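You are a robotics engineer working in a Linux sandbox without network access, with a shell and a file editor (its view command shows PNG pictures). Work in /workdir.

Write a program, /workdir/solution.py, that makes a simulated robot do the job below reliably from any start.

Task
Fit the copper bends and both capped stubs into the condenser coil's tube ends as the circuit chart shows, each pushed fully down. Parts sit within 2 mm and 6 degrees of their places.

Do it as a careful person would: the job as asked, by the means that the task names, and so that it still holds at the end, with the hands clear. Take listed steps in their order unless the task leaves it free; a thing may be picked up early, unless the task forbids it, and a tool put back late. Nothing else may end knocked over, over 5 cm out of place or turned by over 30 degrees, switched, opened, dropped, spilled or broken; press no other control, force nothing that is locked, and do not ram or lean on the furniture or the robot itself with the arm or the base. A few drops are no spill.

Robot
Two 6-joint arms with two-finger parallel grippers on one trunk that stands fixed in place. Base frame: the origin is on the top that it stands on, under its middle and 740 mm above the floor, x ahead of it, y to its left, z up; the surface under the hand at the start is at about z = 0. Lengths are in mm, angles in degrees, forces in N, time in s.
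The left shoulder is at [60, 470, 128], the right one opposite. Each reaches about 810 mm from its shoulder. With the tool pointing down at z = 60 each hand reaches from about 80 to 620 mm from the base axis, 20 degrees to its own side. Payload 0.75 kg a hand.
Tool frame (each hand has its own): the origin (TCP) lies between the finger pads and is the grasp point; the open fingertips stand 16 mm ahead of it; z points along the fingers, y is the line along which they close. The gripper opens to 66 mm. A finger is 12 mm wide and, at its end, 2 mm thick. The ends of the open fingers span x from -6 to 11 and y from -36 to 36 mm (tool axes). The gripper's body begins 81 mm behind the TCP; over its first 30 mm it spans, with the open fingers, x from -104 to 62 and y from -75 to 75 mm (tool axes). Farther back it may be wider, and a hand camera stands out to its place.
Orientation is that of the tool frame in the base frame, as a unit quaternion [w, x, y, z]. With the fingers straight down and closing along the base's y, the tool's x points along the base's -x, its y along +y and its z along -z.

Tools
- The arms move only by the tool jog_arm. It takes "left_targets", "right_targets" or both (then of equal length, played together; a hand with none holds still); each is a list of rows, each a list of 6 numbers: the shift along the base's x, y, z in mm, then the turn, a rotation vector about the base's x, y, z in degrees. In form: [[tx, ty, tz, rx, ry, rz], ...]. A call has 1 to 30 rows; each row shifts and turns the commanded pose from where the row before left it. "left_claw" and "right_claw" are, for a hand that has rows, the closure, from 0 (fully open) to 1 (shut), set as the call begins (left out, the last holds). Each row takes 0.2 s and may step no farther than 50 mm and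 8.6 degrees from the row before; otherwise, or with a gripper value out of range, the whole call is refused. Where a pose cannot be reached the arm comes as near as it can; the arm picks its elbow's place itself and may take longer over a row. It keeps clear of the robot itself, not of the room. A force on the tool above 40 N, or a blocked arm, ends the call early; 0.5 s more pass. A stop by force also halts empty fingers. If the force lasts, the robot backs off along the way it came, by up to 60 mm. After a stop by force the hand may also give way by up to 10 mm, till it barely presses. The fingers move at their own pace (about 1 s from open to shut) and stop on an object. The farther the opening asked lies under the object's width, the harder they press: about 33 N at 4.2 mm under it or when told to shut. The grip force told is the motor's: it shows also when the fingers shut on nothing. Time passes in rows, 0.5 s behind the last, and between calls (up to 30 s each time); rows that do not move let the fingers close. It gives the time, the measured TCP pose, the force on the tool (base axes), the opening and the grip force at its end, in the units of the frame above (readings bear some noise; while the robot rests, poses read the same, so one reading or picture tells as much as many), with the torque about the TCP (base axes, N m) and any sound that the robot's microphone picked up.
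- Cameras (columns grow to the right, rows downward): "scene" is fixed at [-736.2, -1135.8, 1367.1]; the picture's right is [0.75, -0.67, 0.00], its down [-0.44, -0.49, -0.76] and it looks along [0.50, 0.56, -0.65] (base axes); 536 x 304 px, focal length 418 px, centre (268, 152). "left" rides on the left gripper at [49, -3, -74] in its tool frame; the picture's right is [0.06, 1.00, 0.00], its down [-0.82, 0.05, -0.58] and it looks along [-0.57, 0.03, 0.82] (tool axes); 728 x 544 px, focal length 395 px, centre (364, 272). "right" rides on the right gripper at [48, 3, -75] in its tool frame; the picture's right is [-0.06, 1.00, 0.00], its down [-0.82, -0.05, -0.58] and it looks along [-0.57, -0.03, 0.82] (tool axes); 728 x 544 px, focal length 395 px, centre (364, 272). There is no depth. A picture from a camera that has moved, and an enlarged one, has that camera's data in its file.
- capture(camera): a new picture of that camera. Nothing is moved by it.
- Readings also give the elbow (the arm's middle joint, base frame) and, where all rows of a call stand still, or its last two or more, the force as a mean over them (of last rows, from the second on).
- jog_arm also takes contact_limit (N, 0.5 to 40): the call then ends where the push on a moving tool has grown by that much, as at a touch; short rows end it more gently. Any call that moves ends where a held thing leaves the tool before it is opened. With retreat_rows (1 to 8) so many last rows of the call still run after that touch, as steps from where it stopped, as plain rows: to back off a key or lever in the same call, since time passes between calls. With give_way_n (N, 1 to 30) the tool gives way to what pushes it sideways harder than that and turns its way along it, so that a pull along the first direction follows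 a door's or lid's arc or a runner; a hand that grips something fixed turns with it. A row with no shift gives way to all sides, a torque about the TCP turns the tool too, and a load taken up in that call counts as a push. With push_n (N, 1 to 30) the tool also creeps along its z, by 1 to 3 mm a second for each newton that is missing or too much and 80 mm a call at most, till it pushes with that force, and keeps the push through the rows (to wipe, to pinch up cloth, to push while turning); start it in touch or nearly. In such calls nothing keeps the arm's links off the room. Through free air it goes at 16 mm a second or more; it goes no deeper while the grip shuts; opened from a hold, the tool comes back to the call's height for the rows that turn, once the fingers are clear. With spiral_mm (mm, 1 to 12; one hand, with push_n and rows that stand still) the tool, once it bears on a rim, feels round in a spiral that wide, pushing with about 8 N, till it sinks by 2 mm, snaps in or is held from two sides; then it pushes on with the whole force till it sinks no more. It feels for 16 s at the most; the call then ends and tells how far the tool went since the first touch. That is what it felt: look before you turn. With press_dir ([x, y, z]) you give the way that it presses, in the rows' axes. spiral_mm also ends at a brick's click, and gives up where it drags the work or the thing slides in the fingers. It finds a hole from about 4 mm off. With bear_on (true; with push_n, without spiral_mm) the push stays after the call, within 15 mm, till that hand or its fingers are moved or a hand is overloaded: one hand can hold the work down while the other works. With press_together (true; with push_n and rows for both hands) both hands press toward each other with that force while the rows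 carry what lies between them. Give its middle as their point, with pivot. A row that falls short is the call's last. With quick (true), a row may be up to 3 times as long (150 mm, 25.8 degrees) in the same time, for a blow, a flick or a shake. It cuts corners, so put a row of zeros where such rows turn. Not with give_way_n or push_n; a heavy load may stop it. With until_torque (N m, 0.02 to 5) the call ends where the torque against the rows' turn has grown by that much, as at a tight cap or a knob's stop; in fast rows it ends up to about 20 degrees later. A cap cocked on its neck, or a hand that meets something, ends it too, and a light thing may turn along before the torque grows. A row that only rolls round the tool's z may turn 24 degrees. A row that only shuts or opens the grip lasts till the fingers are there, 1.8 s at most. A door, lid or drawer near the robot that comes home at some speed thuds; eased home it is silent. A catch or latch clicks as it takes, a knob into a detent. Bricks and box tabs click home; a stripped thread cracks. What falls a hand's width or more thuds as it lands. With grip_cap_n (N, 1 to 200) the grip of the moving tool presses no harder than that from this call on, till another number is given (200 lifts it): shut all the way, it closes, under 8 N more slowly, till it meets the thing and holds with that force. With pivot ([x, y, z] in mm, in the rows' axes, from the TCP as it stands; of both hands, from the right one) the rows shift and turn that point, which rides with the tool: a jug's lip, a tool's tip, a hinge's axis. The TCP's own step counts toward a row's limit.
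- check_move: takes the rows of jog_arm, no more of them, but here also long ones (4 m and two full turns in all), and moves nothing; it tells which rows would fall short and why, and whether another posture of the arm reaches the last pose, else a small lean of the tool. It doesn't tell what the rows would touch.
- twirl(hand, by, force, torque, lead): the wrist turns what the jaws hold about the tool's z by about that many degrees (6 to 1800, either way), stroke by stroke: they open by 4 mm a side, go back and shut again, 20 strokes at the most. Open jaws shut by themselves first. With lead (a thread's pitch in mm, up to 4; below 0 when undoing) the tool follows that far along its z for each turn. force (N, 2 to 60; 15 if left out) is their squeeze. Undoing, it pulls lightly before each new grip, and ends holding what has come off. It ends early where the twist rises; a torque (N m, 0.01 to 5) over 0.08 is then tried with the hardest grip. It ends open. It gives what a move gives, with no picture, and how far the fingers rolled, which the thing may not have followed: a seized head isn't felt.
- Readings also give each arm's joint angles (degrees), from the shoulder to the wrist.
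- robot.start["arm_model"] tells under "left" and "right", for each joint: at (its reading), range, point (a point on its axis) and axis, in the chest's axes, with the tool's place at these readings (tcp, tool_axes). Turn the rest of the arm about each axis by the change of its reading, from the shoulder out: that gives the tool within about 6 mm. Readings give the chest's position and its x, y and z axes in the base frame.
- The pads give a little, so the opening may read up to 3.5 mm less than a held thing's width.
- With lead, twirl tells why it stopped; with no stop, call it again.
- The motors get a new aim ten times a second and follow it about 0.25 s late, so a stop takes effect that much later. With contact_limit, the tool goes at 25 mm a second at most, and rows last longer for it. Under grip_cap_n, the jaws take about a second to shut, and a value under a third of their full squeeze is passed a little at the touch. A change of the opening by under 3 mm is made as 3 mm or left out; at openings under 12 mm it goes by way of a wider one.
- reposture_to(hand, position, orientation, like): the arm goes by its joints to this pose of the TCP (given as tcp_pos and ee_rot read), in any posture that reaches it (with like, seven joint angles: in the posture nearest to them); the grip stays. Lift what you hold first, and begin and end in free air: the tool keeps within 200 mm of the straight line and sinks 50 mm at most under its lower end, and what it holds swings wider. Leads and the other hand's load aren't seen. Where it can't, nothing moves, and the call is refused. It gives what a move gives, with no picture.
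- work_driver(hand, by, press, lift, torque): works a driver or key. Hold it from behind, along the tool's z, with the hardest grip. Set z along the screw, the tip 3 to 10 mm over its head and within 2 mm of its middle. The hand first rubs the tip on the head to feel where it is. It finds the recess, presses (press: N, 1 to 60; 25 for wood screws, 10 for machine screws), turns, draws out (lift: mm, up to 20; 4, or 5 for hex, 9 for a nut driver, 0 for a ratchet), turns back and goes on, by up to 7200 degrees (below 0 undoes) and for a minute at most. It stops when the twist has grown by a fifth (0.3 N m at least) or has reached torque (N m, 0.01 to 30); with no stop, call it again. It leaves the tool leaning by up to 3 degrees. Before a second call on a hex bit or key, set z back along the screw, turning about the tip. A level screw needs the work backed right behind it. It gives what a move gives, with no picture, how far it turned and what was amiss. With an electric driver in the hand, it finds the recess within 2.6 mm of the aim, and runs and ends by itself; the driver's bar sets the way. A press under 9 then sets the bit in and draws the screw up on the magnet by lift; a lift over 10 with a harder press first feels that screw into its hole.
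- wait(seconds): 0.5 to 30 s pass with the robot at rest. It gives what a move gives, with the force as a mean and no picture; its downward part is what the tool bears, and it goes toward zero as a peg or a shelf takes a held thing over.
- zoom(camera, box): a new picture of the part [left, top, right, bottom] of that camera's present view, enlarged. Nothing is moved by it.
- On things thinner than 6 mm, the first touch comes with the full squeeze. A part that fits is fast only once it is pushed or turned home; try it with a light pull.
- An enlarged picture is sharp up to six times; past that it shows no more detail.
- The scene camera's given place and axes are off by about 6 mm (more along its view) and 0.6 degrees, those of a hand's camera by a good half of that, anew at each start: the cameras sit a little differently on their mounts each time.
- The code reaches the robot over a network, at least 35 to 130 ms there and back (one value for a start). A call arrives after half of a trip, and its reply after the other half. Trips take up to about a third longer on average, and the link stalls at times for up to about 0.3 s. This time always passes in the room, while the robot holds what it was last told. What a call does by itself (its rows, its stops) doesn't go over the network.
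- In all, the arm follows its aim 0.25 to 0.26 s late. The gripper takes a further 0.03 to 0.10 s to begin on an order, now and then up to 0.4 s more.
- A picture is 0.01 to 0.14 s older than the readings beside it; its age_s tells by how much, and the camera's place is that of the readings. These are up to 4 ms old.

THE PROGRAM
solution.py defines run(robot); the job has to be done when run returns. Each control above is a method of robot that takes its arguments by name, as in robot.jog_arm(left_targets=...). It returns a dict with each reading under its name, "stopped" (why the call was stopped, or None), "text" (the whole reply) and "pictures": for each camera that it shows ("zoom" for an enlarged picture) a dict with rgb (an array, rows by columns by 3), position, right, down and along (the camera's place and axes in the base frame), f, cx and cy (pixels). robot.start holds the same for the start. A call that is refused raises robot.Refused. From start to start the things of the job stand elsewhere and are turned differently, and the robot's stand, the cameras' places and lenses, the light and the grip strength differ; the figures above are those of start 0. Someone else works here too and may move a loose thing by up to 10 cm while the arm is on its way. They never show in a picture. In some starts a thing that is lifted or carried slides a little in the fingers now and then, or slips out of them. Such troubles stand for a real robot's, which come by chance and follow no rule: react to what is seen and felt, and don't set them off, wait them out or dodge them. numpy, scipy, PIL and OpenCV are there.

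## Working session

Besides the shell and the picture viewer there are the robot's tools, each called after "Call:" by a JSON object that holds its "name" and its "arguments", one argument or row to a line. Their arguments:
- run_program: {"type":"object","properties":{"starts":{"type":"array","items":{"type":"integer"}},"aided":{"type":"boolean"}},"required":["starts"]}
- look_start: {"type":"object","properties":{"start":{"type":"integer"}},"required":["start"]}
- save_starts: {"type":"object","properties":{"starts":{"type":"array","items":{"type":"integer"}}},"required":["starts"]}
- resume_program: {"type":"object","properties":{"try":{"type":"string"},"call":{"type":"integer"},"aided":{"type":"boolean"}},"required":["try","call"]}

Start 0 reads:
time_s: 0.0
left_tcp_pos: [285.8, 36.2, 272.8]
left_ee_rot: [-0.004, 0.003, 1.0, 0.008]
left_force: [-1.1, 3.1, -3.0]
left_torque: [-0.03, -0.02, 0.04]
left_width: 66.0
left_finger_force: 0.0
left_joint angles: [62.5, 36.7, 0.0, 25.6, 0.1, 118.7, 62.2]
left_elbow: [164.9, 269.0, 333.1]
right_tcp_pos: [345.1, -299.8, 275.1]
right_ee_rot: [-0.005, -0.001, 1.0, -0.004]
right_force: [0.0, -0.1, 0.5]
right_torque: [0.01, -0.03, 0.01]
right_width: 66.0
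right_finger_force: 0.0
right_joint angles: [30.9, -4.1, 0.0, 85.8, -0.1, 99.1, 30.7]
right_elbow: [93.1, -451.1, 431.9]
chest position: [0.1, 0.2, 128.0]
chest axes: [[1.0, 0.0, 0.0], [0.0, 1.0, 0.0], [0.0, 0.0, 1.0]]
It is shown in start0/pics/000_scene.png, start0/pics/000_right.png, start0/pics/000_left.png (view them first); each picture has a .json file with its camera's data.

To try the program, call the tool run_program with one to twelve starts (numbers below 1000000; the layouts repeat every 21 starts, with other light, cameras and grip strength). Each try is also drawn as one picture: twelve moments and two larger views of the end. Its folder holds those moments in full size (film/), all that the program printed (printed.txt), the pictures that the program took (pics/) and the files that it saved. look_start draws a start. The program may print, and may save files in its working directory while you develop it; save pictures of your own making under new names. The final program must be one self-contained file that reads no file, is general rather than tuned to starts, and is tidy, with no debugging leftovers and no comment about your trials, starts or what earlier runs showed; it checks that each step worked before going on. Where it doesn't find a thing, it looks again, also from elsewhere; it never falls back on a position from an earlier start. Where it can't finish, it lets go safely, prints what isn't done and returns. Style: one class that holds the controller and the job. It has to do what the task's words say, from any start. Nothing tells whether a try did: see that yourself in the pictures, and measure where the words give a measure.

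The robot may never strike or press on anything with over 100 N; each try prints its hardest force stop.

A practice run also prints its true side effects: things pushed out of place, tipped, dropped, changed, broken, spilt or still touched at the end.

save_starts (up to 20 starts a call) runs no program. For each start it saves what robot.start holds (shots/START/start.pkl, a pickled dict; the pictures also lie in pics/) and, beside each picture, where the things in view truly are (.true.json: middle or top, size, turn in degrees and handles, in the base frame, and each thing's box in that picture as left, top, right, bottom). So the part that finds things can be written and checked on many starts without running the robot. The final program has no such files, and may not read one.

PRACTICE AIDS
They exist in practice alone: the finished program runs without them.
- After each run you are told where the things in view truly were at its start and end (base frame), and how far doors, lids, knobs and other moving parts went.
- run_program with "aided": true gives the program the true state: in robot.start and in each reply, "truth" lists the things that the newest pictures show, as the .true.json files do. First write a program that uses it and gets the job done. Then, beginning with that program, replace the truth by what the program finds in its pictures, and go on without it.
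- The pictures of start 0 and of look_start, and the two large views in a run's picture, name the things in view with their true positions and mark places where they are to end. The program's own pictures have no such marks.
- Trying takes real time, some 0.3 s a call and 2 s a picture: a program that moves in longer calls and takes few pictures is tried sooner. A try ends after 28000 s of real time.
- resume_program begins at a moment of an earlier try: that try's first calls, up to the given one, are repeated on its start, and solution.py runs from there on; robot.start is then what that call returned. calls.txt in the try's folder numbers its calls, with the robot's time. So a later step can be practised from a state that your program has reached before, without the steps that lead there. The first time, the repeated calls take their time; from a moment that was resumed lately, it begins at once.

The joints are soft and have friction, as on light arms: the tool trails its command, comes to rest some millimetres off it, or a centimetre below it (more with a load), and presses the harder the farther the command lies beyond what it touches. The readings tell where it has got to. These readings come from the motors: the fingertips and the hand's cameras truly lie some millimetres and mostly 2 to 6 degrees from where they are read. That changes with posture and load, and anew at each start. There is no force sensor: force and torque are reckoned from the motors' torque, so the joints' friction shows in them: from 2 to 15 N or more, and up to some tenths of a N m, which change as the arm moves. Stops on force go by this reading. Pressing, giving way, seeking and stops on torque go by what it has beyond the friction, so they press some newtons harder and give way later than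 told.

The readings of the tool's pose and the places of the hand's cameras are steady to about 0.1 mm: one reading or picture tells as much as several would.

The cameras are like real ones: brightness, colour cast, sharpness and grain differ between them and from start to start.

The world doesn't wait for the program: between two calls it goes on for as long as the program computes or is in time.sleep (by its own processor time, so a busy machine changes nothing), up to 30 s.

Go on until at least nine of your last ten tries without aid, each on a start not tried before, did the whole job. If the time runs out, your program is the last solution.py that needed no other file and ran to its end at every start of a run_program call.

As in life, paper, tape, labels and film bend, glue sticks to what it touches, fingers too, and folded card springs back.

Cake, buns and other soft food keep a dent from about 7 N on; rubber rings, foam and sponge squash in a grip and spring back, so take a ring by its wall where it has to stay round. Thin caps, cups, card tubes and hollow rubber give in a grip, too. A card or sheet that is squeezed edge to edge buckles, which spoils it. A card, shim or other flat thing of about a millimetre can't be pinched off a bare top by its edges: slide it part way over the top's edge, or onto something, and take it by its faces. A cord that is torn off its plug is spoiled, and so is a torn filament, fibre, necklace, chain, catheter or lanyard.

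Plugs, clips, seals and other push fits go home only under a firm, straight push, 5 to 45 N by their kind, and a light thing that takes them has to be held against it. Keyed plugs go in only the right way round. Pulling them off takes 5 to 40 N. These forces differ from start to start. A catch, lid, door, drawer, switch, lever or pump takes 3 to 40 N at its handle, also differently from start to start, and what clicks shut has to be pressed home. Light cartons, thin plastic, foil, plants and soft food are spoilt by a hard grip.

```bash
cd /workdir && ls -laR . | head -50 && cat start0/pics/*.json && nproc && free -g && python3 -c "import cv2, scipy, numpy; print(cv2.__version__, scipy.__version__, numpy.__version__)"
```

```text
.:
total 16
drwxr-xr-x  4 agent agent 4096 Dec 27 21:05 .
drwxr-xr-x 22 root  root  4096 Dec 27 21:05 ..
drwxr-xr-x  2 agent agent 4096 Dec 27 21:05 pics
drwxr-xr-x  3 agent agent 4096 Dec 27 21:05 start0

./pics:
total 8
drwxr-xr-x 2 agent agent 4096 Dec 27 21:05 .
drwxr-xr-x 4 agent agent 4096 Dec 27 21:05 ..

./start0:
total 12
drwxr-xr-x 3 agent agent 4096 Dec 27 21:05 .
drwxr-xr-x 4 agent agent 4096 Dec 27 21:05 ..
drwxr-xr-x 2 agent agent 4096 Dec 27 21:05 pics

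./start0/pics:
total 1224
drwxr-xr-x 2 agent agent   4096 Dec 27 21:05 .
drwxr-xr-x 3 agent agent   4096 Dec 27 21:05 ..
-rw-r--r-- 1 agent agent    193 Jan  1  1970 000_left.json
-rw-r--r-- 1 agent agent 533650 Jan  1  1970 000_left.png
-rw-r--r-- 1 agent agent    198 Jan  1  1970 000_right.json
-rw-r--r-- 1 agent agent 455901 Jan  1  1970 000_right.png
-rw-r--r-- 1 agent agent    198 Jan  1  1970 000_scene.json
-rw-r--r-- 1 agent agent 236054 Jan  1  1970 000_scene.png
{"position": [237.3, 32.9, 346.2], "right": [-0.0537, 0.9984, 0.0148], "down": [0.8223, 0.0357, 0.5679], "along": [0.5664, 0.0426, -0.823], "f": 394.6, "cx": 364.0, "cy": 272.0, "age_s": 0.035}{"position": [297.6, -296.3, 350.8], "right": [0.0586, 0.9983, -0.0093], "down": [0.8232, -0.0431, 0.5661], "along": [0.5647, -0.0408, -0.8243], "f": 394.6, "cx": 364.0, "cy": 272.0, "age_s": 0.051}{"position": [-736.2, -1135.8, 1367.1], "right": [0.7467, -0.6651, 0.0], "down": [-0.4354, -0.4888, -0.756], "along": [0.5028, 0.5645, -0.6546], "f": 417.6, "cx": 268.0, "cy": 152.0, "age_s": 0.093}2
               total        used        free      shared  buff/cache   available
Mem:               3           0           3           0           0           3
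Swap:              0           0           0
4.12.0 1.16.1 2.3.5
```

View /workdir/start0/pics/000_scene.png

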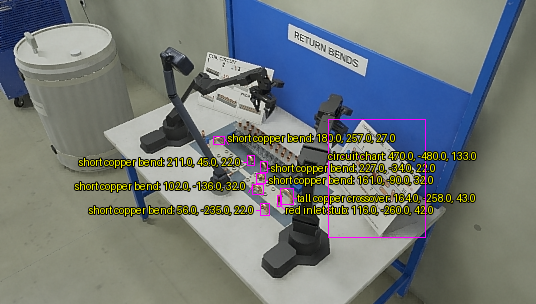

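View /workdir/start0/pics/000_right.png

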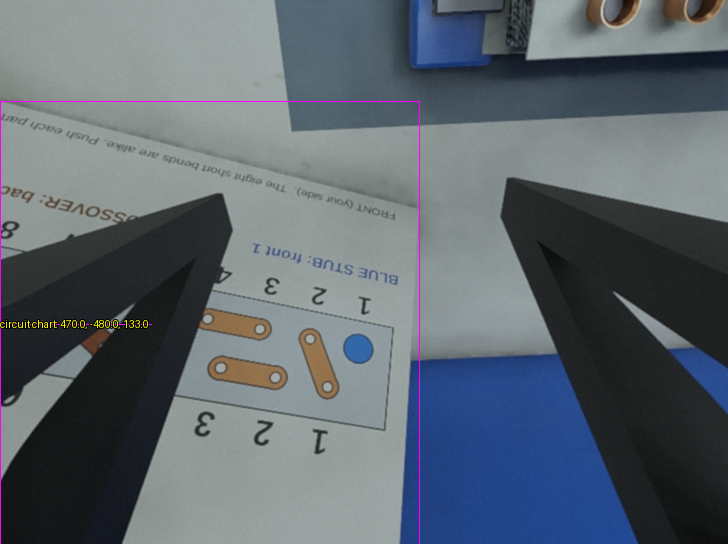

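View /workdir/start0/pics/000_left.png

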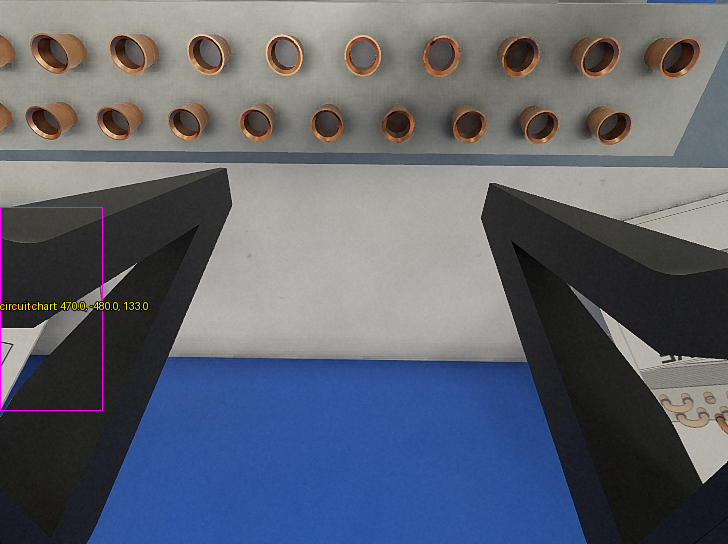

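Call:
{"name": "save_starts", "arguments": {
  "starts": [0,1,2,3,4,5,6,7,8,9]
}}

```text
shots/0: start.pkl, pics/000_scene.true.json, pics/000_right.true.json, pics/000_left.true.json
shots/1: start.pkl, pics/000_scene.true.json, pics/000_right.true.json, pics/000_left.true.json
shots/2: start.pkl, pics/000_scene.true.json, pics/000_right.true.json, pics/000_left.true.json
shots/3: start.pkl, pics/000_scene.true.json, pics/000_right.true.json, pics/000_left.true.json
shots/4: start.pkl, pics/000_scene.true.json, pics/000_right.true.json, pics/000_left.true.json
shots/5: start.pkl, pics/000_scene.true.json, pics/000_right.true.json, pics/000_left.true.json
shots/6: start.pkl, pics/000_scene.true.json, pics/000_right.true.json, pics/000_left.true.json
shots/7: start.pkl, pics/000_scene.true.json, pics/000_right.true.json, pics/000_left.true.json
shots/8: start.pkl, pics/000_scene.true.json, pics/000_right.true.json, pics/000_left.true.json
shots/9: start.pkl, pics/000_scene.true.json, pics/000_right.true.json, pics/000_left.true.json
```

Call:
{"name": "look_start", "arguments": {
  "start": 1
}}

```text
time_s: 0.0
left_tcp_pos: [286.0, 41.5, 273.0]
left_ee_rot: [-0.003, 0.002, 1.0, 0.008]
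left_force: [0.1, -0.6, 1.0]
left_torque: [0.05, 0.0, 0.0]
left_width: 65.9
left_finger_force: 0.0
left_joint angles: [62.2, 34.0, 0.0, 30.5, 0.0, 116.5, 61.9]
left_elbow: [161.0, 278.1, 342.9]
right_tcp_pos: [336.0, -248.4, 274.8]
right_ee_rot: [-0.005, -0.001, 1.0, -0.005]
right_force: [0.3, -0.5, 0.3]
right_torque: [0.07, -0.04, 0.0]
right_width: 65.9
right_finger_force: 0.1
right_joint angles: [38.8, 0.2, 0.0, 80.8, -0.1, 99.8, 38.6]
right_elbow: [107.1, -432.0, 428.1]
chest position: [0.1, 0.1, 128.0]
chest axes: [[1.0, 0.0, 0.0], [0.0, 1.0, 0.0], [0.0, 0.0, 1.0]]
pictures: runs/002_start1/pics/000_scene.png, runs/002_start1/pics/000_right.png, runs/002_start1/pics/000_left.png
```

```bash
cd /workdir && ls -R shots/0 runs; cat shots/0/pics/000_scene.true.json; echo; cat shots/0/pics/000_left.true.json; echo; cat shots/0/pics/000_right.true.json; python3 -c "
import pickle
d=pickle.load(open('shots/0/start.pkl','rb'))
for k,v in d.items():
    if k=='pictures':
        for c,p in v.items(): print(c,{a:(b if a!='rgb' else b.shape) for a,b in p.items()})
    else: print(k,v)
"
```

```text
runs:
002_start1

runs/002_start1:
pics

runs/002_start1/pics:
000_left.json
000_left.png
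000_right.json
000_right.png
000_scene.json
000_scene.png

shots/0:
pics
start.pkl

shots/0/pics:
000_left.json
000_left.png
000_left.true.json
000_right.json
000_right.png
000_right.true.json
000_scene.json
000_scene.png
000_scene.true.json
{"time_s": 0.0, "things": [{"name": "short copper bend", "centre": [211.0, 45.0, 22.0], "size": [51.0, 13.0, 43.0], "yaw": -99.0, "tilt": 0, "foot_top_z": [0.0, 43.0], "box": [247, 155, 254, 165]}, {"name": "short copper bend", "centre": [180.0, 257.0, 27.0], "size": [51.0, 13.0, 43.0], "yaw": 151.0, "tilt": 15, "foot_top_z": [0.0, 55.0], "box": [213, 136, 224, 144]}, {"name": "short copper bend", "centre": [56.0, -235.0, 22.0], "size": [51.0, 13.0, 43.0], "yaw": -97.0, "tilt": 0, "foot_top_z": [0.0, 43.0], "box": [260, 203, 269, 215]}, {"name": "short copper bend", "centre": [161.0, -90.0, 32.0], "size": [51.0, 13.0, 43.0], "yaw": 101.0, "tilt": 0, "foot_top_z": [10.0, 53.0], "box": [256, 173, 265, 183]}, {"name": "short copper bend", "centre": [227.0, -34.0, 22.0], "size": [51.0, 13.0, 43.0], "yaw": 82.0, "tilt": 0, "foot_top_z": [0.0, 43.0], "box": [260, 161, 267, 172]}, {"name": "short copper bend", "centre": [102.0, -136.0, 32.0], "size": [51.0, 13.0, 43.0], "yaw": 103.0, "tilt": 0, "foot_top_z": [10.0, 53.0], "box": [252, 184, 263, 194]}, {"name": "tall copper crossover", "centre": [164.0, -258.0, 43.0], "size": [79.0, 13.0, 66.0], "yaw": -90.0, "tilt": 0, "foot_top_z": [10.0, 76.0], "box": [280, 188, 293, 204]}, {"name": "red inlet stub", "centre": [116.0, -260.0, 42.0], "size": [16.0, 16.0, 64.0], "yaw": -90.0, "tilt": 0, "foot_top_z": [10.0, 74.0], "box": [277, 195, 281, 206]}, {"name": "circuit chart", "centre": [470.0, -480.0, 133.0], "size": [420.0, 193.0, 265.0], "yaw": -108.0, "tilt": 0, "foot_top_z": [0.0, 265.0], "box":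 [328, 119, 425, 237]}]}
{"time_s": 0.0, "things": [{"name": "short copper bend", "centre": [211.0, 45.0, 22.0], "size": [51.0, 13.0, 43.0], "yaw": -99.0, "tilt": 0, "foot_top_z": [0.0, 43.0]}, {"name": "short copper bend", "centre": [180.0, 257.0, 27.0], "size": [51.0, 13.0, 43.0], "yaw": 151.0, "tilt": 15, "foot_top_z": [0.0, 55.0]}, {"name": "short copper bend", "centre": [56.0, -235.0, 22.0], "size": [51.0, 13.0, 43.0], "yaw": -97.0, "tilt": 0, "foot_top_z": [0.0, 43.0]}, {"name": "short copper bend", "centre": [161.0, -90.0, 32.0], "size": [51.0, 13.0, 43.0], "yaw": 101.0, "tilt": 0, "foot_top_z": [10.0, 53.0]}, {"name": "short copper bend", "centre": [227.0, -34.0, 22.0], "size": [51.0, 13.0, 43.0], "yaw": 82.0, "tilt": 0, "foot_top_z": [0.0, 43.0]}, {"name": "short copper bend", "centre": [102.0, -136.0, 32.0], "size": [51.0, 13.0, 43.0], "yaw": 103.0, "tilt": 0, "foot_top_z": [10.0, 53.0]}, {"name": "tall copper crossover", "centre": [164.0, -258.0, 43.0], "size": [79.0, 13.0, 66.0], "yaw": -90.0, "tilt": 0, "foot_top_z": [10.0, 76.0]}, {"name": "red inlet stub", "centre": [116.0, -260.0, 42.0], "size": [16.0, 16.0, 64.0], "yaw": -90.0, "tilt": 0, "foot_top_z": [10.0, 74.0]}, {"name": "circuit chart", "centre": [470.0, -480.0, 133.0], "size": [420.0, 193.0, 265.0], "yaw": -108.0, "tilt": 0, "foot_top_z": [0.0, 265.0], "box": [0, 207, 102, 410]}]}
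{"time_s": 0.0, "things": [{"name": "short copper bend", "centre": [211.0, 45.0, 22.0], "size": [51.0, 13.0, 43.0], "yaw": -99.0, "tilt": 0, "foot_top_z": [0.0, 43.0]}, {"name": "short copper bend", "centre": [180.0, 257.0, 27.0], "size": [51.0, 13.0, 43.0], "yaw": 151.0, "tilt": 15, "foot_top_z": [0.0, 55.0]}, {"name": "short copper bend", "centre": [56.0, -235.0, 22.0], "size": [51.0, 13.0, 43.0], "yaw": -97.0, "tilt": 0, "foot_top_z": [0.0, 43.0]}, {"name": "short copper bend", "centre": [161.0, -90.0, 32.0], "size": [51.0, 13.0, 43.0], "yaw": 101.0, "tilt": 0, "foot_top_z": [10.0, 53.0]}, {"name": "short copper bend", "centre": [227.0, -34.0, 22.0], "size": [51.0, 13.0, 43.0], "yaw": 82.0, "tilt": 0, "foot_top_z": [0.0, 43.0]}, {"name": "short copper bend", "centre": [102.0, -136.0, 32.0], "size": [51.0, 13.0, 43.0], "yaw": 103.0, "tilt": 0, "foot_top_z": [10.0, 53.0]}, {"name": "tall copper crossover", "centre": [164.0, -258.0, 43.0], "size": [79.0, 13.0, 66.0], "yaw": -90.0, "tilt": 0, "foot_top_z": [10.0, 76.0]}, {"name": "red inlet stub", "centre": [116.0, -260.0, 42.0], "size": [16.0, 16.0, 64.0], "yaw": -90.0, "tilt": 0, "foot_top_z": [10.0, 74.0]}, {"name": "circuit chart", "centre": [470.0, -480.0, 133.0], "size": [420.0, 193.0, 265.0], "yaw": -108.0, "tilt": 0, "foot_top_z": [0.0, 265.0], "box": [0, 101, 419, 544]}]}stopped None
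text time_s: 0.0
left_tcp_pos: [285.8, 36.2, 272.8]
left_ee_rot: [-0.004, 0.003, 1.0, 0.008]
left_force: [-1.1, 3.1, -3.0]
left_torque: [-0.03, -0.02, 0.04]
left_width: 66.0
left_finger_force: 0.0
left_joint angles: [62.5, 36.7, 0.0, 25.6, 0.1, 118.7, 62.2]
left_elbow: [164.9, 269.0, 333.1]
right_tcp_pos: [345.1, -299.8, 275.1]
right_ee_rot: [-0.005, -0.001, 1.0, -0.004]
right_force: [0.0, -0.1, 0.5]
right_torque: [0.01, -0.03, 0.01]
right_width: 66.0
right_finger_force: 0.0
right_joint angles: [30.9, -4.1, 0.0, 85.8, -0.1, 99.1, 30.7]
right_elbow: [93.1, -451.1, 431.9]
chest position: [0.1, 0.2, 128.0]
chest axes: [[1.0, 0.0, 0.0], [0.0, 1.0, 0.0], [0.0, 0.0, 1.0]]
time_s 0.0
left_tcp_pos [285.8, 36.2, 272.8]
left_ee_rot [-0.004, 0.003, 1.0, 0.008]
left_force [-1.1, 3.1, -3.0]
left_torque [-0.03, -0.02, 0.04]
left_width 66.0
left_finger_force 0.0
left_joint angles [62.5, 36.7, 0.0, 25.6, 0.1, 118.7, 62.2]
left_elbow [164.9, 269.0, 333.1]
right_tcp_pos [345.1, -299.8, 275.1]
right_ee_rot [-0.005, -0.001, 1.0, -0.004]
right_force [0.0, -0.1, 0.5]
right_torque [0.01, -0.03, 0.01]
right_width 66.0
right_finger_force 0.0
right_joint angles [30.9, -4.1, 0.0, 85.8, -0.1, 99.1, 30.7]
right_elbow [93.1, -451.1, 431.9]
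chest position [0.1, 0.2, 128.0]
chest axes [[1.0, 0.0, 0.0], [0.0, 1.0, 0.0], [0.0, 0.0, 1.0]]
scene {'position': array([ -736.2, -1135.8,  1367.1]), 'right': array([ 0.7467, -0.6651,  0.    ]), 'down': array([-0.4354, -0.4888, -0.756 ]), 'along': array([ 0.5028,  0.5645, -0.6546]), 'f': 417.6, 'cx': 268.0, 'cy': 152.0, 'age_s': 0.093, 'rgb': (304, 536, 3)}
right {'position': array([ 297.6, -296.3,  350.8]), 'right': array([ 0.0586,  0.9983, -0.0093]), 'down': array([ 0.8232, -0.0431,  0.5661]), 'along': array([ 0.5647, -0.0408, -0.8243]), 'f': 394.6, 'cx': 364.0, 'cy': 272.0, 'age_s': 0.051, 'rgb': (544, 728, 3)}
left {'position': array([237.3,  32.9, 346.2]), 'right': array([-0.0537,  0.9984,  0.0148]), 'down': array([0.8223, 0.0357, 0.5679]), 'along': array([ 0.5664,  0.0426, -0.823 ]), 'f': 394.6, 'cx': 364.0, 'cy': 272.0, 'age_s': 0.035, 'rgb': (544, 728, 3)}
arm_model {'left': {'at': [62.51, 36.67, 0.0, 25.64, 0.05, 118.7, 62.15], 'range': [[-175.0, 175.0], [-104.0, 70.0], [0.0, 0.0], [2.0, 178.0], [-175.0, 175.0], [-105.0, 126.0], [-175.0, 175.0]], 'point': [[60.0, 470.0, -48.0], [60.0, 470.0, 0.0], [60.0, 470.0, 0.0], [164.8, 268.7, 205.1], [246.5, 111.6, 298.0], [287.4, 33.1, 344.5], [286.5, 34.6, 239.8]], 'axis': [[0.0, 0.0, -1.0], [0.8871, 0.4616, 0.0], [0.0, 0.0, 0.0], [0.8871, 0.4616, 0.0], [-0.4088, 0.7855, -0.4647], [0.8873, 0.4613, -0.0008], [0.0088, -0.0152, 0.9998]], 'slides': [False, False, False, False, False, False, False], 'tcp': [285.7, 36.1, 144.8], 'tool_axes': [[-1.0, 0.0057, 0.0081], [0.0059, 0.9999, 0.0152], [-0.008, 0.0152, -0.9999]]}, 'right': {'at': [30.89, -4.11, 0.0, 85.77, -0.07, 99.11, 30.75], 'range': [[-175.0, 175.0], [-104.0, 70.0], [0.0, 0.0], [2.0, 178.0], [-175.0, 175.0], [-105.0, 126.0], [-175.0, 175.0]], 'point': [[60.0, -470.0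, -48.0], [60.0, -470.0, 0.0], [60.0, -470.0, 0.0], [92.5, -450.5, 303.5], [262.3, -348.9, 332.5], [347.3, -298.1, 347.0], [346.1, -299.0, 242.3]], 'axis': [[0.0, 0.0, 1.0], [-0.5135, 0.8581, 0.0], [0.0, 0.0, 0.0], [-0.5135, 0.8581, 0.0], [0.849, 0.508, 0.145], [-0.5133, 0.8582, -0.0011], [-0.011, -0.0079, -0.9999]], 'slides': [False, False, False, False, False, False, False], 'tcp': [345.1, -299.7, 147.3], 'tool_axes': [[-0.9999, -0.0016, 0.0102], [-0.0017, 1.0, -0.0079], [-0.0102, -0.0079, -0.9999]]}}
```

View /workdir/runs/002_start1/pics/000_scene.png

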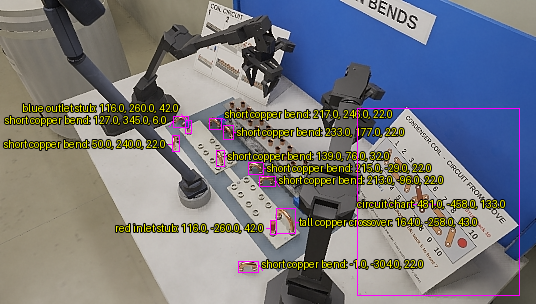

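```bash
cd /workdir && mkdir -p tmp && python3 -c "
import pickle, numpy as np, cv2
ims=[]
for s in range(10):
    d=pickle.load(open(f'shots/{s}/start.pkl','rb'))
    p=d['pictures']['scene']
    print(s,p['position'],p['along'],p['f'],p['rgb'].shape, d['pictures']['left']['rgb'].shape, d['pictures']['left']['f'],d['left_tcp_pos'],d['right_tcp_pos'])
    ims.append(cv2.resize(p['rgb'],(804,456),interpolation=cv2.INTER_CUBIC))
cv2.imwrite('tmp/a.png',np.vstack([np.hstack(ims[i:i+2]) for i in range(0,6,2)])[...,::-1])
cv2.imwrite('tmp/b.png',np.vstack([np.hstack(ims[i:i+2]) for i in range(6,10,2)])[...,::-1])
"
for s in 1 2 3 4 5 6 7 8 9; do echo "== $s"; python3 -c "
import json
for t in json.load(open('shots/$s/pics/000_scene.true.json'))['things']: print(t['name'],t['centre'],t['size'],t['yaw'],t['tilt'],t['foot_top_z'])
"; done
```

```text
0 [ -736.2 -1135.8  1367.1] [ 0.5028  0.5645 -0.6546] 417.6 (304, 536, 3) (544, 728, 3) 394.6 [285.8, 36.2, 272.8] [345.1, -299.8, 275.1]
1 [-216.1 -685.7  948.8] [ 0.399   0.5526 -0.7317] 358.0 (304, 536, 3) (544, 728, 3) 394.6 [286.0, 41.5, 273.0] [336.0, -248.4, 274.8]
2 [-381.1  501.9  988.6] [ 0.5286 -0.3864 -0.7558] 397.8 (304, 536, 3) (544, 728, 3) 394.6 [286.2, 40.0, 273.0] [309.5, -317.0, 315.5]
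3 [-436.1  822.7 1193.2] [ 0.4793 -0.5182 -0.7084] 417.6 (304, 536, 3) (544, 728, 3) 394.6 [396.6, 469.9, 298.9] [309.3, -369.5, 304.7]
4 [-242.5 -591.6 1062. ] [ 0.4572  0.4487 -0.7679] 405.4 (304, 536, 3) (544, 728, 3) 394.6 [328.3, 129.6, 273.8] [259.4, -125.4, 298.7]
5 [-349.8 -440.4 1037.8] [ 0.5133  0.3653 -0.7766] 414.9 (304, 536, 3) (544, 728, 3) 394.6 [255.6, 378.8, 349.1] [300.5, -470.7, 324.9]
6 [-618.7 -907.9 1538.6] [ 0.4615  0.4863 -0.7419] 417.6 (304, 536, 3) (544, 728, 3) 394.6 [396.3, 470.7, 268.5] [293.2, -196.7, 274.6]
7 [-460.1 -805.   758.7] [ 0.5922  0.6047 -0.5326] 417.6 (304, 536, 3) (544, 728, 3) 394.6 [282.6, 57.3, 273.3] [288.6, -203.7, 274.9]
8 [-328.2  513.8 1093.7] [ 0.4543 -0.3432 -0.8221] 331.5 (304, 536, 3) (544, 728, 3) 394.6 [300.6, 469.6, 325.2] [285.2, -386.6, 368.7]
9 [-337.5  541.2 1005. ] [ 0.5221 -0.4114 -0.7471] 417.6 (304, 536, 3) (544, 728, 3) 394.6 [396.6, 471.3, 270.2] [322.4, -336.2, 275.2]
== 1
short copper bend [217.0, 246.0, 22.0] [51.0, 13.0, 43.0] 120.0 0 [0.0, 43.0]
short copper bend [233.0, 177.0, 22.0] [51.0, 13.0, 43.0] 95.0 0 [0.0, 43.0]
short copper bend [127.0, 345.0, 6.0] [51.0, 13.0, 43.0] -62.0 91 [0.0, 13.0]
short copper bend [50.0, 240.0, 22.0] [51.0, 13.0, 43.0] -131.0 0 [0.0, 43.0]
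short copper bend [-1.0, -304.0, 22.0] [51.0, 13.0, 43.0] -33.0 0 [0.0, 43.0]
short copper bend [215.0, -29.0, 22.0] [51.0, 13.0, 43.0] -58.0 0 [0.0, 43.0]
short copper bend [139.0, 76.0, 32.0] [51.0, 13.0, 43.0] -105.0 0 [10.0, 53.0]
short copper bend [213.0, -96.0, 22.0] [51.0, 13.0, 43.0] -37.0 0 [0.0, 43.0]
tall copper crossover [164.0, -258.0, 43.0] [79.0, 13.0, 66.0] -90.0 0 [10.0, 76.0]
blue outlet stub [116.0, 260.0, 42.0] [16.0, 16.0, 64.0] -90.0 0 [10.0, 74.0]
red inlet stub [116.0, -260.0, 42.0] [16.0, 16.0, 64.0] -90.0 0 [10.0, 74.0]
circuit chart [481.0, -458.0, 133.0] [420.0, 193.0, 265.0] -107.0 0 [0.0, 265.0]
== 2
short copper bend [216.0, 280.0, 22.0] [51.0, 13.0, 43.0] 158.0 0 [0.0, 43.0]
short copper bend [23.0, 292.0, 22.0] [51.0, 13.0, 43.0] 147.0 0 [0.0, 43.0]
short copper bend [209.0, 13.0, 22.0] [51.0, 13.0, 43.0] -37.0 0 [0.0, 43.0]
short copper bend [216.0, 201.0, 22.0] [51.0, 13.0, 43.0] -116.0 0 [0.0, 43.0]
short copper bend [126.0, 202.0, 32.0] [51.0, 13.0, 43.0] -156.0 0 [10.0, 53.0]
short copper bend [-36.0, -111.0, 22.0] [51.0, 13.0, 43.0] -6.0 0 [0.0, 43.0]
short copper bend [166.0, -388.0, 22.0] [51.0, 13.0, 43.0] -40.0 0 [0.0, 43.0]
short copper bend [104.0, -52.0, 32.0] [51.0, 13.0, 43.0] -109.0 0 [10.0, 53.0]
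tall copper crossover [164.0, -258.0, 43.0] [79.0, 13.0, 66.0] -90.0 0 [10.0, 76.0]
blue outlet stub [116.0, 260.0, 42.0] [16.0, 16.0, 64.0] -90.0 0 [10.0, 74.0]
red inlet stub [116.0, -260.0, 42.0] [16.0, 16.0, 64.0] -90.0 0 [10.0, 74.0]
circuit chart [478.0, -455.0, 133.0] [420.0, 193.0, 265.0] -106.0 0 [0.0, 265.0]
== 3
short copper bend [248.0, 395.0, 22.0] [51.0, 13.0, 43.0] 2.0 0 [0.0, 43.0]
short copper bend [207.0, 3.0, 22.0] [51.0, 13.0, 43.0] 177.0 0 [0.0, 43.0]
short copper bend [219.0, 91.0, 6.0] [51.0, 13.0, 43.0] 23.0 91 [0.0, 13.0]
short copper bend [63.0, -173.0, 6.0] [51.0, 13.0, 43.0] 131.0 91 [0.0, 13.0]
short copper bend [215.0, -215.0, 22.0] [51.0, 13.0, 43.0] -50.0 0 [0.0, 43.0]
short copper bend [60.0, 98.0, 22.0] [51.0, 13.0, 43.0] 179.0 0 [0.0, 43.0]
short copper bend [213.0, -387.0, 22.0] [51.0, 13.0, 43.0] -144.0 0 [0.0, 43.0]
short copper bend [188.0, -129.0, 27.0] [51.0, 13.0, 43.0] 63.0 15 [0.0, 55.0]
tall copper crossover [164.0, -258.0, 43.0] [79.0, 13.0, 66.0] -90.0 0 [10.0, 76.0]
blue outlet stub [116.0, 260.0, 42.0] [16.0, 16.0, 64.0] -90.0 0 [10.0, 74.0]
red inlet stub [116.0, -260.0, 42.0] [16.0, 16.0, 64.0] -90.0 0 [10.0, 74.0]
leaflet [484.0, 451.0, 133.0] [420.0, 193.0, 265.0] -76.0 0 [0.0, 265.0]
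circuit chart [469.0, -467.0, 133.0] [420.0, 193.0, 265.0] -111.0 0 [0.0, 265.0]
== 4
short copper bend [173.0, 338.0, 32.0] [51.0, 13.0, 43.0] 56.0 0 [10.0, 53.0]
short copper bend [226.0, -89.0, 22.0] [51.0, 13.0, 43.0] -112.0 0 [0.0, 43.0]
short copper bend [9.0, -111.0, 22.0] [51.0, 13.0, 43.0] -130.0 0 [0.0, 43.0]
short copper bend [50.0, 177.0, 22.0] [51.0, 13.0, 43.0] 48.0 0 [0.0, 43.0]
short copper bend [138.0, -85.0, 32.0] [51.0, 13.0, 43.0] 107.0 0 [10.0, 53.0]
short copper bend [166.0, 195.0, 32.0] [51.0, 13.0, 43.0] -31.0 0 [10.0, 53.0]
short copper bend [146.0, 261.0, 32.0] [51.0, 13.0, 43.0] -92.0 0 [10.0, 53.0]
short copper bend [197.0, 84.0, 6.0] [51.0, 13.0, 43.0] 58.0 91 [0.0, 13.0]
tall copper crossover [164.0, -208.0, 43.0] [79.0, 13.0, 66.0] -90.0 0 [10.0, 76.0]
blue outlet stub [116.0, 310.0, 42.0] [16.0, 16.0, 64.0] -90.0 0 [10.0, 74.0]
red inlet stub [116.0, -210.0, 42.0] [16.0, 16.0, 64.0] -90.0 0 [10.0, 74.0]
circuit chart [479.0, -445.0, 133.0] [420.0, 193.0, 265.0] -107.0 0 [0.0, 265.0]
leaflet [478.0, 505.0, 133.0] [420.0, 193.0, 265.0] -74.0 0 [0.0, 265.0]
== 5
short copper bend [194.0, 277.0, 27.0] [51.0, 13.0, 43.0] 15.0 15 [0.0, 55.0]
short copper bend [-25.0, 303.0, 22.0] [51.0, 13.0, 43.0] 105.0 0 [0.0, 43.0]
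short copper bend [154.0, 353.0, 27.0] [51.0, 13.0, 43.0] -109.0 15 [0.0, 55.0]
short copper bend [41.0, -94.0, 22.0] [51.0, 13.0, 43.0] 177.0 0 [0.0, 43.0]
short copper bend [73.0, 245.0, 27.0] [51.0, 13.0, 43.0] 179.0 14 [0.0, 54.0]
short copper bend [225.0, 171.0, 22.0] [51.0, 13.0, 43.0] 121.0 0 [0.0, 43.0]
short copper bend [115.0, 201.0, 32.0] [51.0, 13.0, 43.0] 30.0 0 [10.0, 53.0]
short copper bend [55.0, -247.0, 22.0] [51.0, 13.0, 43.0] -111.0 0 [0.0, 43.0]
tall copper crossover [164.0, -208.0, 43.0] [79.0, 13.0, 66.0] -90.0 0 [10.0, 76.0]
blue outlet stub [116.0, 310.0, 42.0] [16.0, 16.0, 64.0] -90.0 0 [10.0, 74.0]
red inlet stub [116.0, -210.0, 42.0] [16.0, 16.0, 64.0] -90.0 0 [10.0, 74.0]
circuit chart [478.0, -405.0, 133.0] [420.0, 193.0, 265.0] -106.0 0 [0.0, 265.0]
leaflet [478.0, 505.0, 133.0] [420.0, 193.0, 265.0] -74.0 0 [0.0, 265.0]
== 6
short copper bend [194.0, 404.0, 22.0] [51.0, 13.0, 43.0] -135.0 0 [0.0, 43.0]
short copper bend [11.0, 223.0, 22.0] [51.0, 13.0, 43.0] 122.0 0 [0.0, 43.0]
short copper bend [174.0, 54.0, 6.0] [51.0, 13.0, 43.0] -90.0 91 [0.0, 13.0]
short copper bend [209.0, 57.0, 22.0] [51.0, 13.0, 43.0] -95.0 0 [0.0, 43.0]
short copper bend [92.0, -160.0, 27.0] [51.0, 13.0, 43.0] -34.0 15 [0.0, 55.0]
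short copper bend [133.0, -338.0, 22.0] [51.0, 13.0, 43.0] -32.0 0 [0.0, 43.0]
short copper bend [226.0, -281.0, 22.0] [51.0, 13.0, 43.0] -69.0 0 [0.0, 43.0]
short copper bend [131.0, -88.0, 32.0] [51.0, 13.0, 43.0] -105.0 0 [10.0, 53.0]
tall copper crossover [164.0, -208.0, 43.0] [79.0, 13.0, 66.0] -90.0 0 [10.0, 76.0]
red inlet stub [116.0, -210.0, 42.0] [16.0, 16.0, 64.0] -90.0 0 [10.0, 74.0]
leaflet [472.0, 511.0, 133.0] [420.0, 193.0, 265.0] -71.0 0 [0.0, 265.0]
circuit chart [478.0, -405.0, 133.0] [420.0, 193.0, 265.0] -106.0 0 [0.0, 265.0]
== 7
short copper bend [81.0, 275.0, 22.0] [51.0, 13.0, 43.0] -163.0 0 [0.0, 43.0]
short copper bend [215.0, -31.0, 22.0] [51.0, 13.0, 43.0] -161.0 0 [0.0, 43.0]
short copper bend [29.0, -96.0, 22.0] [51.0, 13.0, 43.0] -96.0 0 [0.0, 43.0]
short copper bend [21.0, 168.0, 22.0] [51.0, 13.0, 43.0] 46.0 0 [0.0, 43.0]
short copper bend [146.0, 118.0, 32.0] [51.0, 13.0, 43.0] 72.0 0 [10.0, 53.0]
short copper bend [211.0, -82.0, 6.0] [51.0, 13.0, 43.0] 132.0 91 [0.0, 13.0]
short copper bend [210.0, 64.0, 22.0] [51.0, 13.0, 43.0] -153.0 0 [0.0, 43.0]
short copper bend [90.0, -4.0, 22.0] [51.0, 13.0, 43.0] -78.0 0 [0.0, 43.0]
tall copper crossover [164.0, -308.0, 43.0] [79.0, 13.0, 66.0] -90.0 0 [10.0, 76.0]
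blue outlet stub [116.0, 210.0, 42.0] [16.0, 16.0, 64.0] -90.0 0 [10.0, 74.0]
red inlet stub [116.0, -310.0, 42.0] [16.0, 16.0, 64.0] -90.0 0 [10.0, 74.0]
circuit chart [469.0, -506.0, 133.0] [420.0, 193.0, 265.0] -108.0 0 [0.0, 265.0]
== 8
short copper bend [11.0, 278.0, 22.0] [51.0, 13.0, 43.0] 62.0 0 [0.0, 43.0]
short copper bend [65.0, 136.0, 6.0] [51.0, 13.0, 43.0] -99.0 91 [0.0, 13.0]
short copper bend [163.0, 191.0, 32.0] [51.0, 13.0, 43.0] -143.0 0 [10.0, 53.0]
short copper bend [246.0, -401.0, 22.0] [51.0, 13.0, 43.0] -131.0 0 [0.0, 43.0]
short copper bend [87.0, -219.0, 27.0] [51.0, 13.0, 43.0] 17.0 15 [0.0, 55.0]
short copper bend [157.0, -2.0, 10.0] [51.0, 13.0, 43.0] 18.0 86 [-1.0, 21.0]
tall copper crossover [164.0, -258.0, 43.0] [79.0, 13.0, 66.0] -90.0 0 [10.0, 76.0]
blue outlet stub [116.0, 260.0, 42.0] [16.0, 16.0, 64.0] -90.0 0 [10.0, 74.0]
red inlet stub [116.0, -260.0, 42.0] [16.0, 16.0, 64.0] -90.0 0 [10.0, 74.0]
leaflet [477.0, 476.0, 133.0] [420.0, 193.0, 265.0] -73.0 0 [0.0, 265.0]
circuit chart [478.0, -455.0, 133.0] [420.0, 193.0, 265.0] -106.0 0 [0.0, 265.0]
== 9
short copper bend [217.0, 176.0, 22.0] [51.0, 13.0, 43.0] -41.0 0 [0.0, 43.0]
short copper bend [231.0, 320.0, 22.0] [51.0, 13.0, 43.0] 76.0 0 [0.0, 43.0]
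short copper bend [127.0, 181.0, 32.0] [51.0, 13.0, 43.0] 154.0 0 [10.0, 53.0]
short copper bend [131.0, 363.0, 22.0] [51.0, 13.0, 43.0] 16.0 0 [0.0, 43.0]
short copper bend [14.0, -256.0, 22.0] [51.0, 13.0, 43.0] 14.0 0 [0.0, 43.0]
short copper bend [212.0, 11.0, 22.0] [51.0, 13.0, 43.0] -133.0 0 [0.0, 43.0]
short copper bend [261.0, -372.0, 22.0] [51.0, 13.0, 43.0] 41.0 0 [0.0, 43.0]
short copper bend [-7.0, 97.0, 22.0] [51.0, 13.0, 43.0] 108.0 0 [0.0, 43.0]
tall copper crossover [164.0, -258.0, 43.0] [79.0, 13.0, 66.0] -90.0 0 [10.0, 76.0]
blue outlet stub [116.0, 260.0, 42.0] [16.0, 16.0, 64.0] -90.0 0 [10.0, 74.0]
red inlet stub [116.0, -260.0, 42.0] [16.0, 16.0, 64.0] -90.0 0 [10.0, 74.0]
leaflet [472.0, 460.0, 133.0] [420.0, 193.0, 265.0] -72.0 0 [0.0, 265.0]
circuit chart [478.0, -455.0, 133.0] [420.0, 193.0, 265.0] -106.0 0 [0.0, 265.0]
```

View /workdir/tmp/a.png

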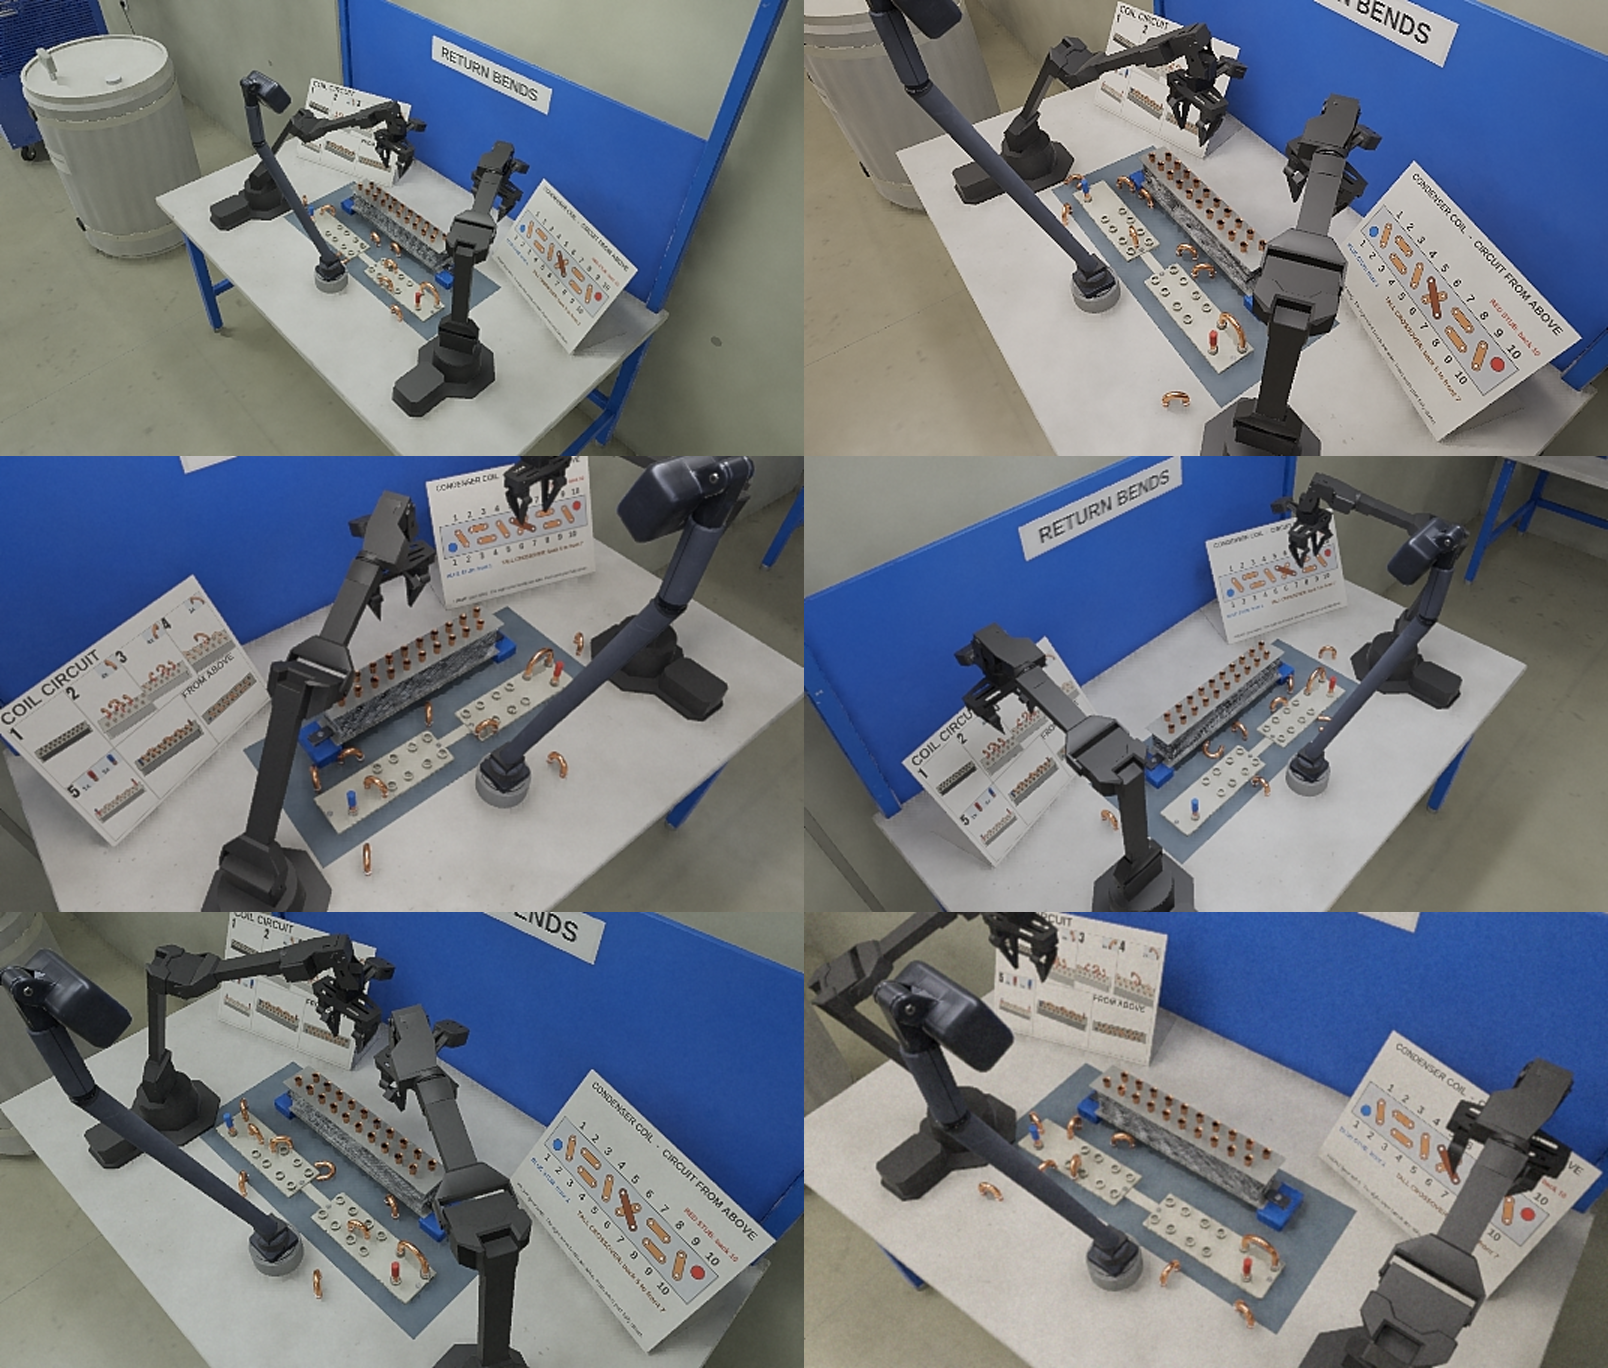

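Call:
{"name": "save_starts", "arguments": {
  "starts": [10,11,12,13,14,15,16,17,18,19,20,21,22]
}}

```text
shots/10: start.pkl, pics/000_scene.true.json, pics/000_right.true.json, pics/000_left.true.json
shots/11: start.pkl, pics/000_scene.true.json, pics/000_right.true.json, pics/000_left.true.json
shots/12: start.pkl, pics/000_scene.true.json, pics/000_right.true.json, pics/000_left.true.json
shots/13: start.pkl, pics/000_scene.true.json, pics/000_right.true.json, pics/000_left.true.json
shots/14: start.pkl, pics/000_scene.true.json, pics/000_right.true.json, pics/000_left.true.json
shots/15: start.pkl, pics/000_scene.true.json, pics/000_right.true.json, pics/000_left.true.json
shots/16: start.pkl, pics/000_scene.true.json, pics/000_right.true.json, pics/000_left.true.json
shots/17: start.pkl, pics/000_scene.true.json, pics/000_right.true.json, pics/000_left.true.json
shots/18: start.pkl, pics/000_scene.true.json, pics/000_right.true.json, pics/000_left.true.json
shots/19: start.pkl, pics/000_scene.true.json, pics/000_right.true.json, pics/000_left.true.json
shots/20: start.pkl, pics/000_scene.true.json, pics/000_right.true.json, pics/000_left.true.json
shots/21: start.pkl, pics/000_scene.true.json, pics/000_right.true.json, pics/000_left.true.json
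shots/22: start.pkl, pics/000_scene.true.json, pics/000_right.true.json, pics/000_left.true.json
```

```bash
cd /workdir && cat > solution.py <<'EOF'
import numpy as np, cv2, time
def run(robot):
    print([a for a in dir(robot) if not a.startswith('_')])
    s=robot.start
    print(list(s.keys()))
    if 'truth' in s: print(s['truth'])
    r=robot.zoom(camera='scene',box=[340,70,536,280])
    print(r['text']); print({k:(v if k!='rgb' else v.shape) for k,v in r['pictures']['zoom'].items()})
    r=robot.zoom(camera='scene',box=[130,80,330,280])
    r=robot.jog_arm(left_targets=[[0,0,5,0,0,0]])
    print(r['text']); print(r.keys(), r['pictures'].keys())
    r=robot.capture(camera='left')
    print(r['text']); print(r.keys(), r['pictures'].keys())
    r=robot.zoom(camera='left',box=[240,0,480,180])
    print(r['text']); print({k:(v if k!='rgb' else v.shape) for k,v in r['pictures']['zoom'].items()})
    r=robot.check_move(left_targets=[[0,0,-100,0,0,0],[-200,0,0,0,0,0],[0,-200,0,0,0,0],[0,-200,0,0,0,0]])
    print(r['text']); print(r)
EOF
```

```text
(no output)
```

Call:
{"name": "run_program", "arguments": {
  "starts": [4],
  "aided": true
}}

```text
start 4: the program ran to its end; ended at 1 s after 6 calls; force stops 0; side effects: none; picture: runs/004_start4/film.png
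truly, at the start (base frame, mm): short copper bend middle [173.0, 338.0, 32.0], turned 56.0 degrees; short copper bend middle [226.0, -89.0, 22.0], turned -112.0 degrees; short copper bend middle [9.0, -111.0, 22.0], turned -130.0 degrees; short copper bend middle [50.0, 177.0, 22.0], turned 48.0 degrees; short copper bend middle [138.0, -85.0, 32.0], turned 107.0 degrees; short copper bend middle [166.0, 195.0, 32.0], turned -31.0 degrees; short copper bend middle [146.0, 261.0, 32.0], turned -92.0 degrees; short copper bend middle [197.0, 84.0, 6.0], turned 58.0 degrees; tall copper crossover middle [164.0, -208.0, 43.0], turned -90.0 degrees; blue outlet stub middle [116.0, 310.0, 42.0], turned -90.0 degrees; red inlet stub middle [116.0, -210.0, 42.0], turned -90.0 degrees; circuit chart middle [479.0, -445.0, 133.0], turned -107.0 degrees; leaflet middle [478.0, 505.0, 133.0], turned -74.0 degrees
truly, at the end (base frame, mm): short copper bend middle [173.0, 338.0, 32.0], turned 56.0 degrees; short copper bend middle [226.0, -89.0, 22.0], turned -112.0 degrees; short copper bend middle [9.0, -111.0, 22.0], turned -130.0 degrees; short copper bend middle [50.0, 177.0, 22.0], turned 48.0 degrees; short copper bend middle [138.0, -85.0, 32.0], turned 107.0 degrees; short copper bend middle [166.0, 195.0, 32.0], turned -31.0 degrees; short copper bend middle [146.0, 261.0, 32.0], turned -92.0 degrees; short copper bend middle [197.0, 84.0, 6.0], turned 58.0 degrees; tall copper crossover middle [164.0, -208.0, 43.0], turned -90.0 degrees; blue outlet stub middle [116.0, 310.0, 42.0], turned -90.0 degrees; red inlet stub middle [116.0, -210.0, 42.0], turned -90.0 degrees; circuit chart middle [479.0, -445.0, 133.0], turned -107.0 degrees; leaflet middle [478.0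, 505.0, 133.0], turned -74.0 degrees
5672]), 'along': array([ 0.5658,  0.0421, -0.8234]), 'f': 1192.6, 'cx': 376.1, 'cy': 822.0, 'age_s': 0.079, 'rgb': (544, 728, 3)}
left hand would fall short: row 4 (row 4: the arm is stretched; short by 195.0 mm and 0.0 degrees; no clear posture reaches the last pose from here)
{'stopped': None, 'text': 'left hand would fall short: row 4 (row 4: the arm is stretched; short by 195.0 mm and 0.0 degrees; no clear posture reaches the last pose from here)', 'left hand would fall short': 'row 4 (row 4: the arm is stretched; short by 195.0 mm and 0.0 degrees; no clear posture reaches the last pose from here)', 'truth': [{'name': 'short copper bend', 'centre': [173.0, 338.0, 32.0], 'size': [51.0, 13.0, 43.0], 'yaw': 56.0, 'tilt': 0, 'foot_top_z': [10.0, 53.0]}, {'name': 'short copper bend', 'centre': [226.0, -89.0, 22.0], 'size': [51.0, 13.0, 43.0], 'yaw': -112.0, 'tilt': 0, 'foot_top_z': [0.0, 43.0]}, {'name': 'short copper bend', 'centre': [9.0, -111.0, 22.0], 'size': [51.0, 13.0, 43.0], 'yaw': -130.0, 'tilt': 0, 'foot_top_z': [0.0, 43.0]}, {'name': 'short copper bend', 'centre': [50.0, 177.0, 22.0], 'size': [51.0, 13.0, 43.0], 'yaw': 48.0, 'tilt': 0, 'foot_top_z': [0.0, 43.0]}, {'name': 'short copper bend', 'centre': [138.0, -85.0, 32.0], 'size': [51.0, 13.0, 43.0], 'yaw': 107.0, 'tilt': 0, 'foot_top_z': [10.0, 53.0]}, {'name': 'short copper bend', 'centre': [166.0, 195.0, 32.0], 'size': [51.0, 13.0, 43.0], 'yaw': -31.0, 'tilt': 0, 'foot_top_z': [10.0, 53.0]}, {'name': 'short copper bend', 'centre': [146.0, 261.0, 32.0], 'size': [51.0, 13.0, 43.0], 'yaw': -92.0, 'tilt': 0, 'foot_top_z': [10.0, 53.0]}, {'name': 'short copper bend', 'centre': [197.0, 84.0, 6.0], 'size': [51.0, 13.0, 43.0], 'yaw': 58.0, 'tilt': 91, 'foot_top_z': [0.0, 13.0]},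 {'name': 'tall copper crossover', 'centre': [164.0, -208.0, 43.0], 'size': [79.0, 13.0, 66.0], 'yaw': -90.0, 'tilt': 0, 'foot_top_z': [10.0, 76.0]}, {'name': 'blue outlet stub', 'centre': [116.0, 310.0, 42.0], 'size': [16.0, 16.0, 64.0], 'yaw': -90.0, 'tilt': 0, 'foot_top_z': [10.0, 74.0]}, {'name': 'red inlet stub', 'centre': [116.0, -210.0, 42.0], 'size': [16.0, 16.0, 64.0], 'yaw': -90.0, 'tilt': 0, 'foot_top_z': [10.0, 74.0]}, {'name': 'circuit chart', 'centre': [479.0, -445.0, 133.0], 'size': [420.0, 193.0, 265.0], 'yaw': -107.0, 'tilt': 0, 'foot_top_z': [0.0, 265.0]}, {'name': 'leaflet', 'centre': [478.0, 505.0, 133.0], 'size': [420.0, 193.0, 265.0], 'yaw': -74.0, 'tilt': 0, 'foot_top_z': [0.0, 265.0]}], 'pictures': {}}
```

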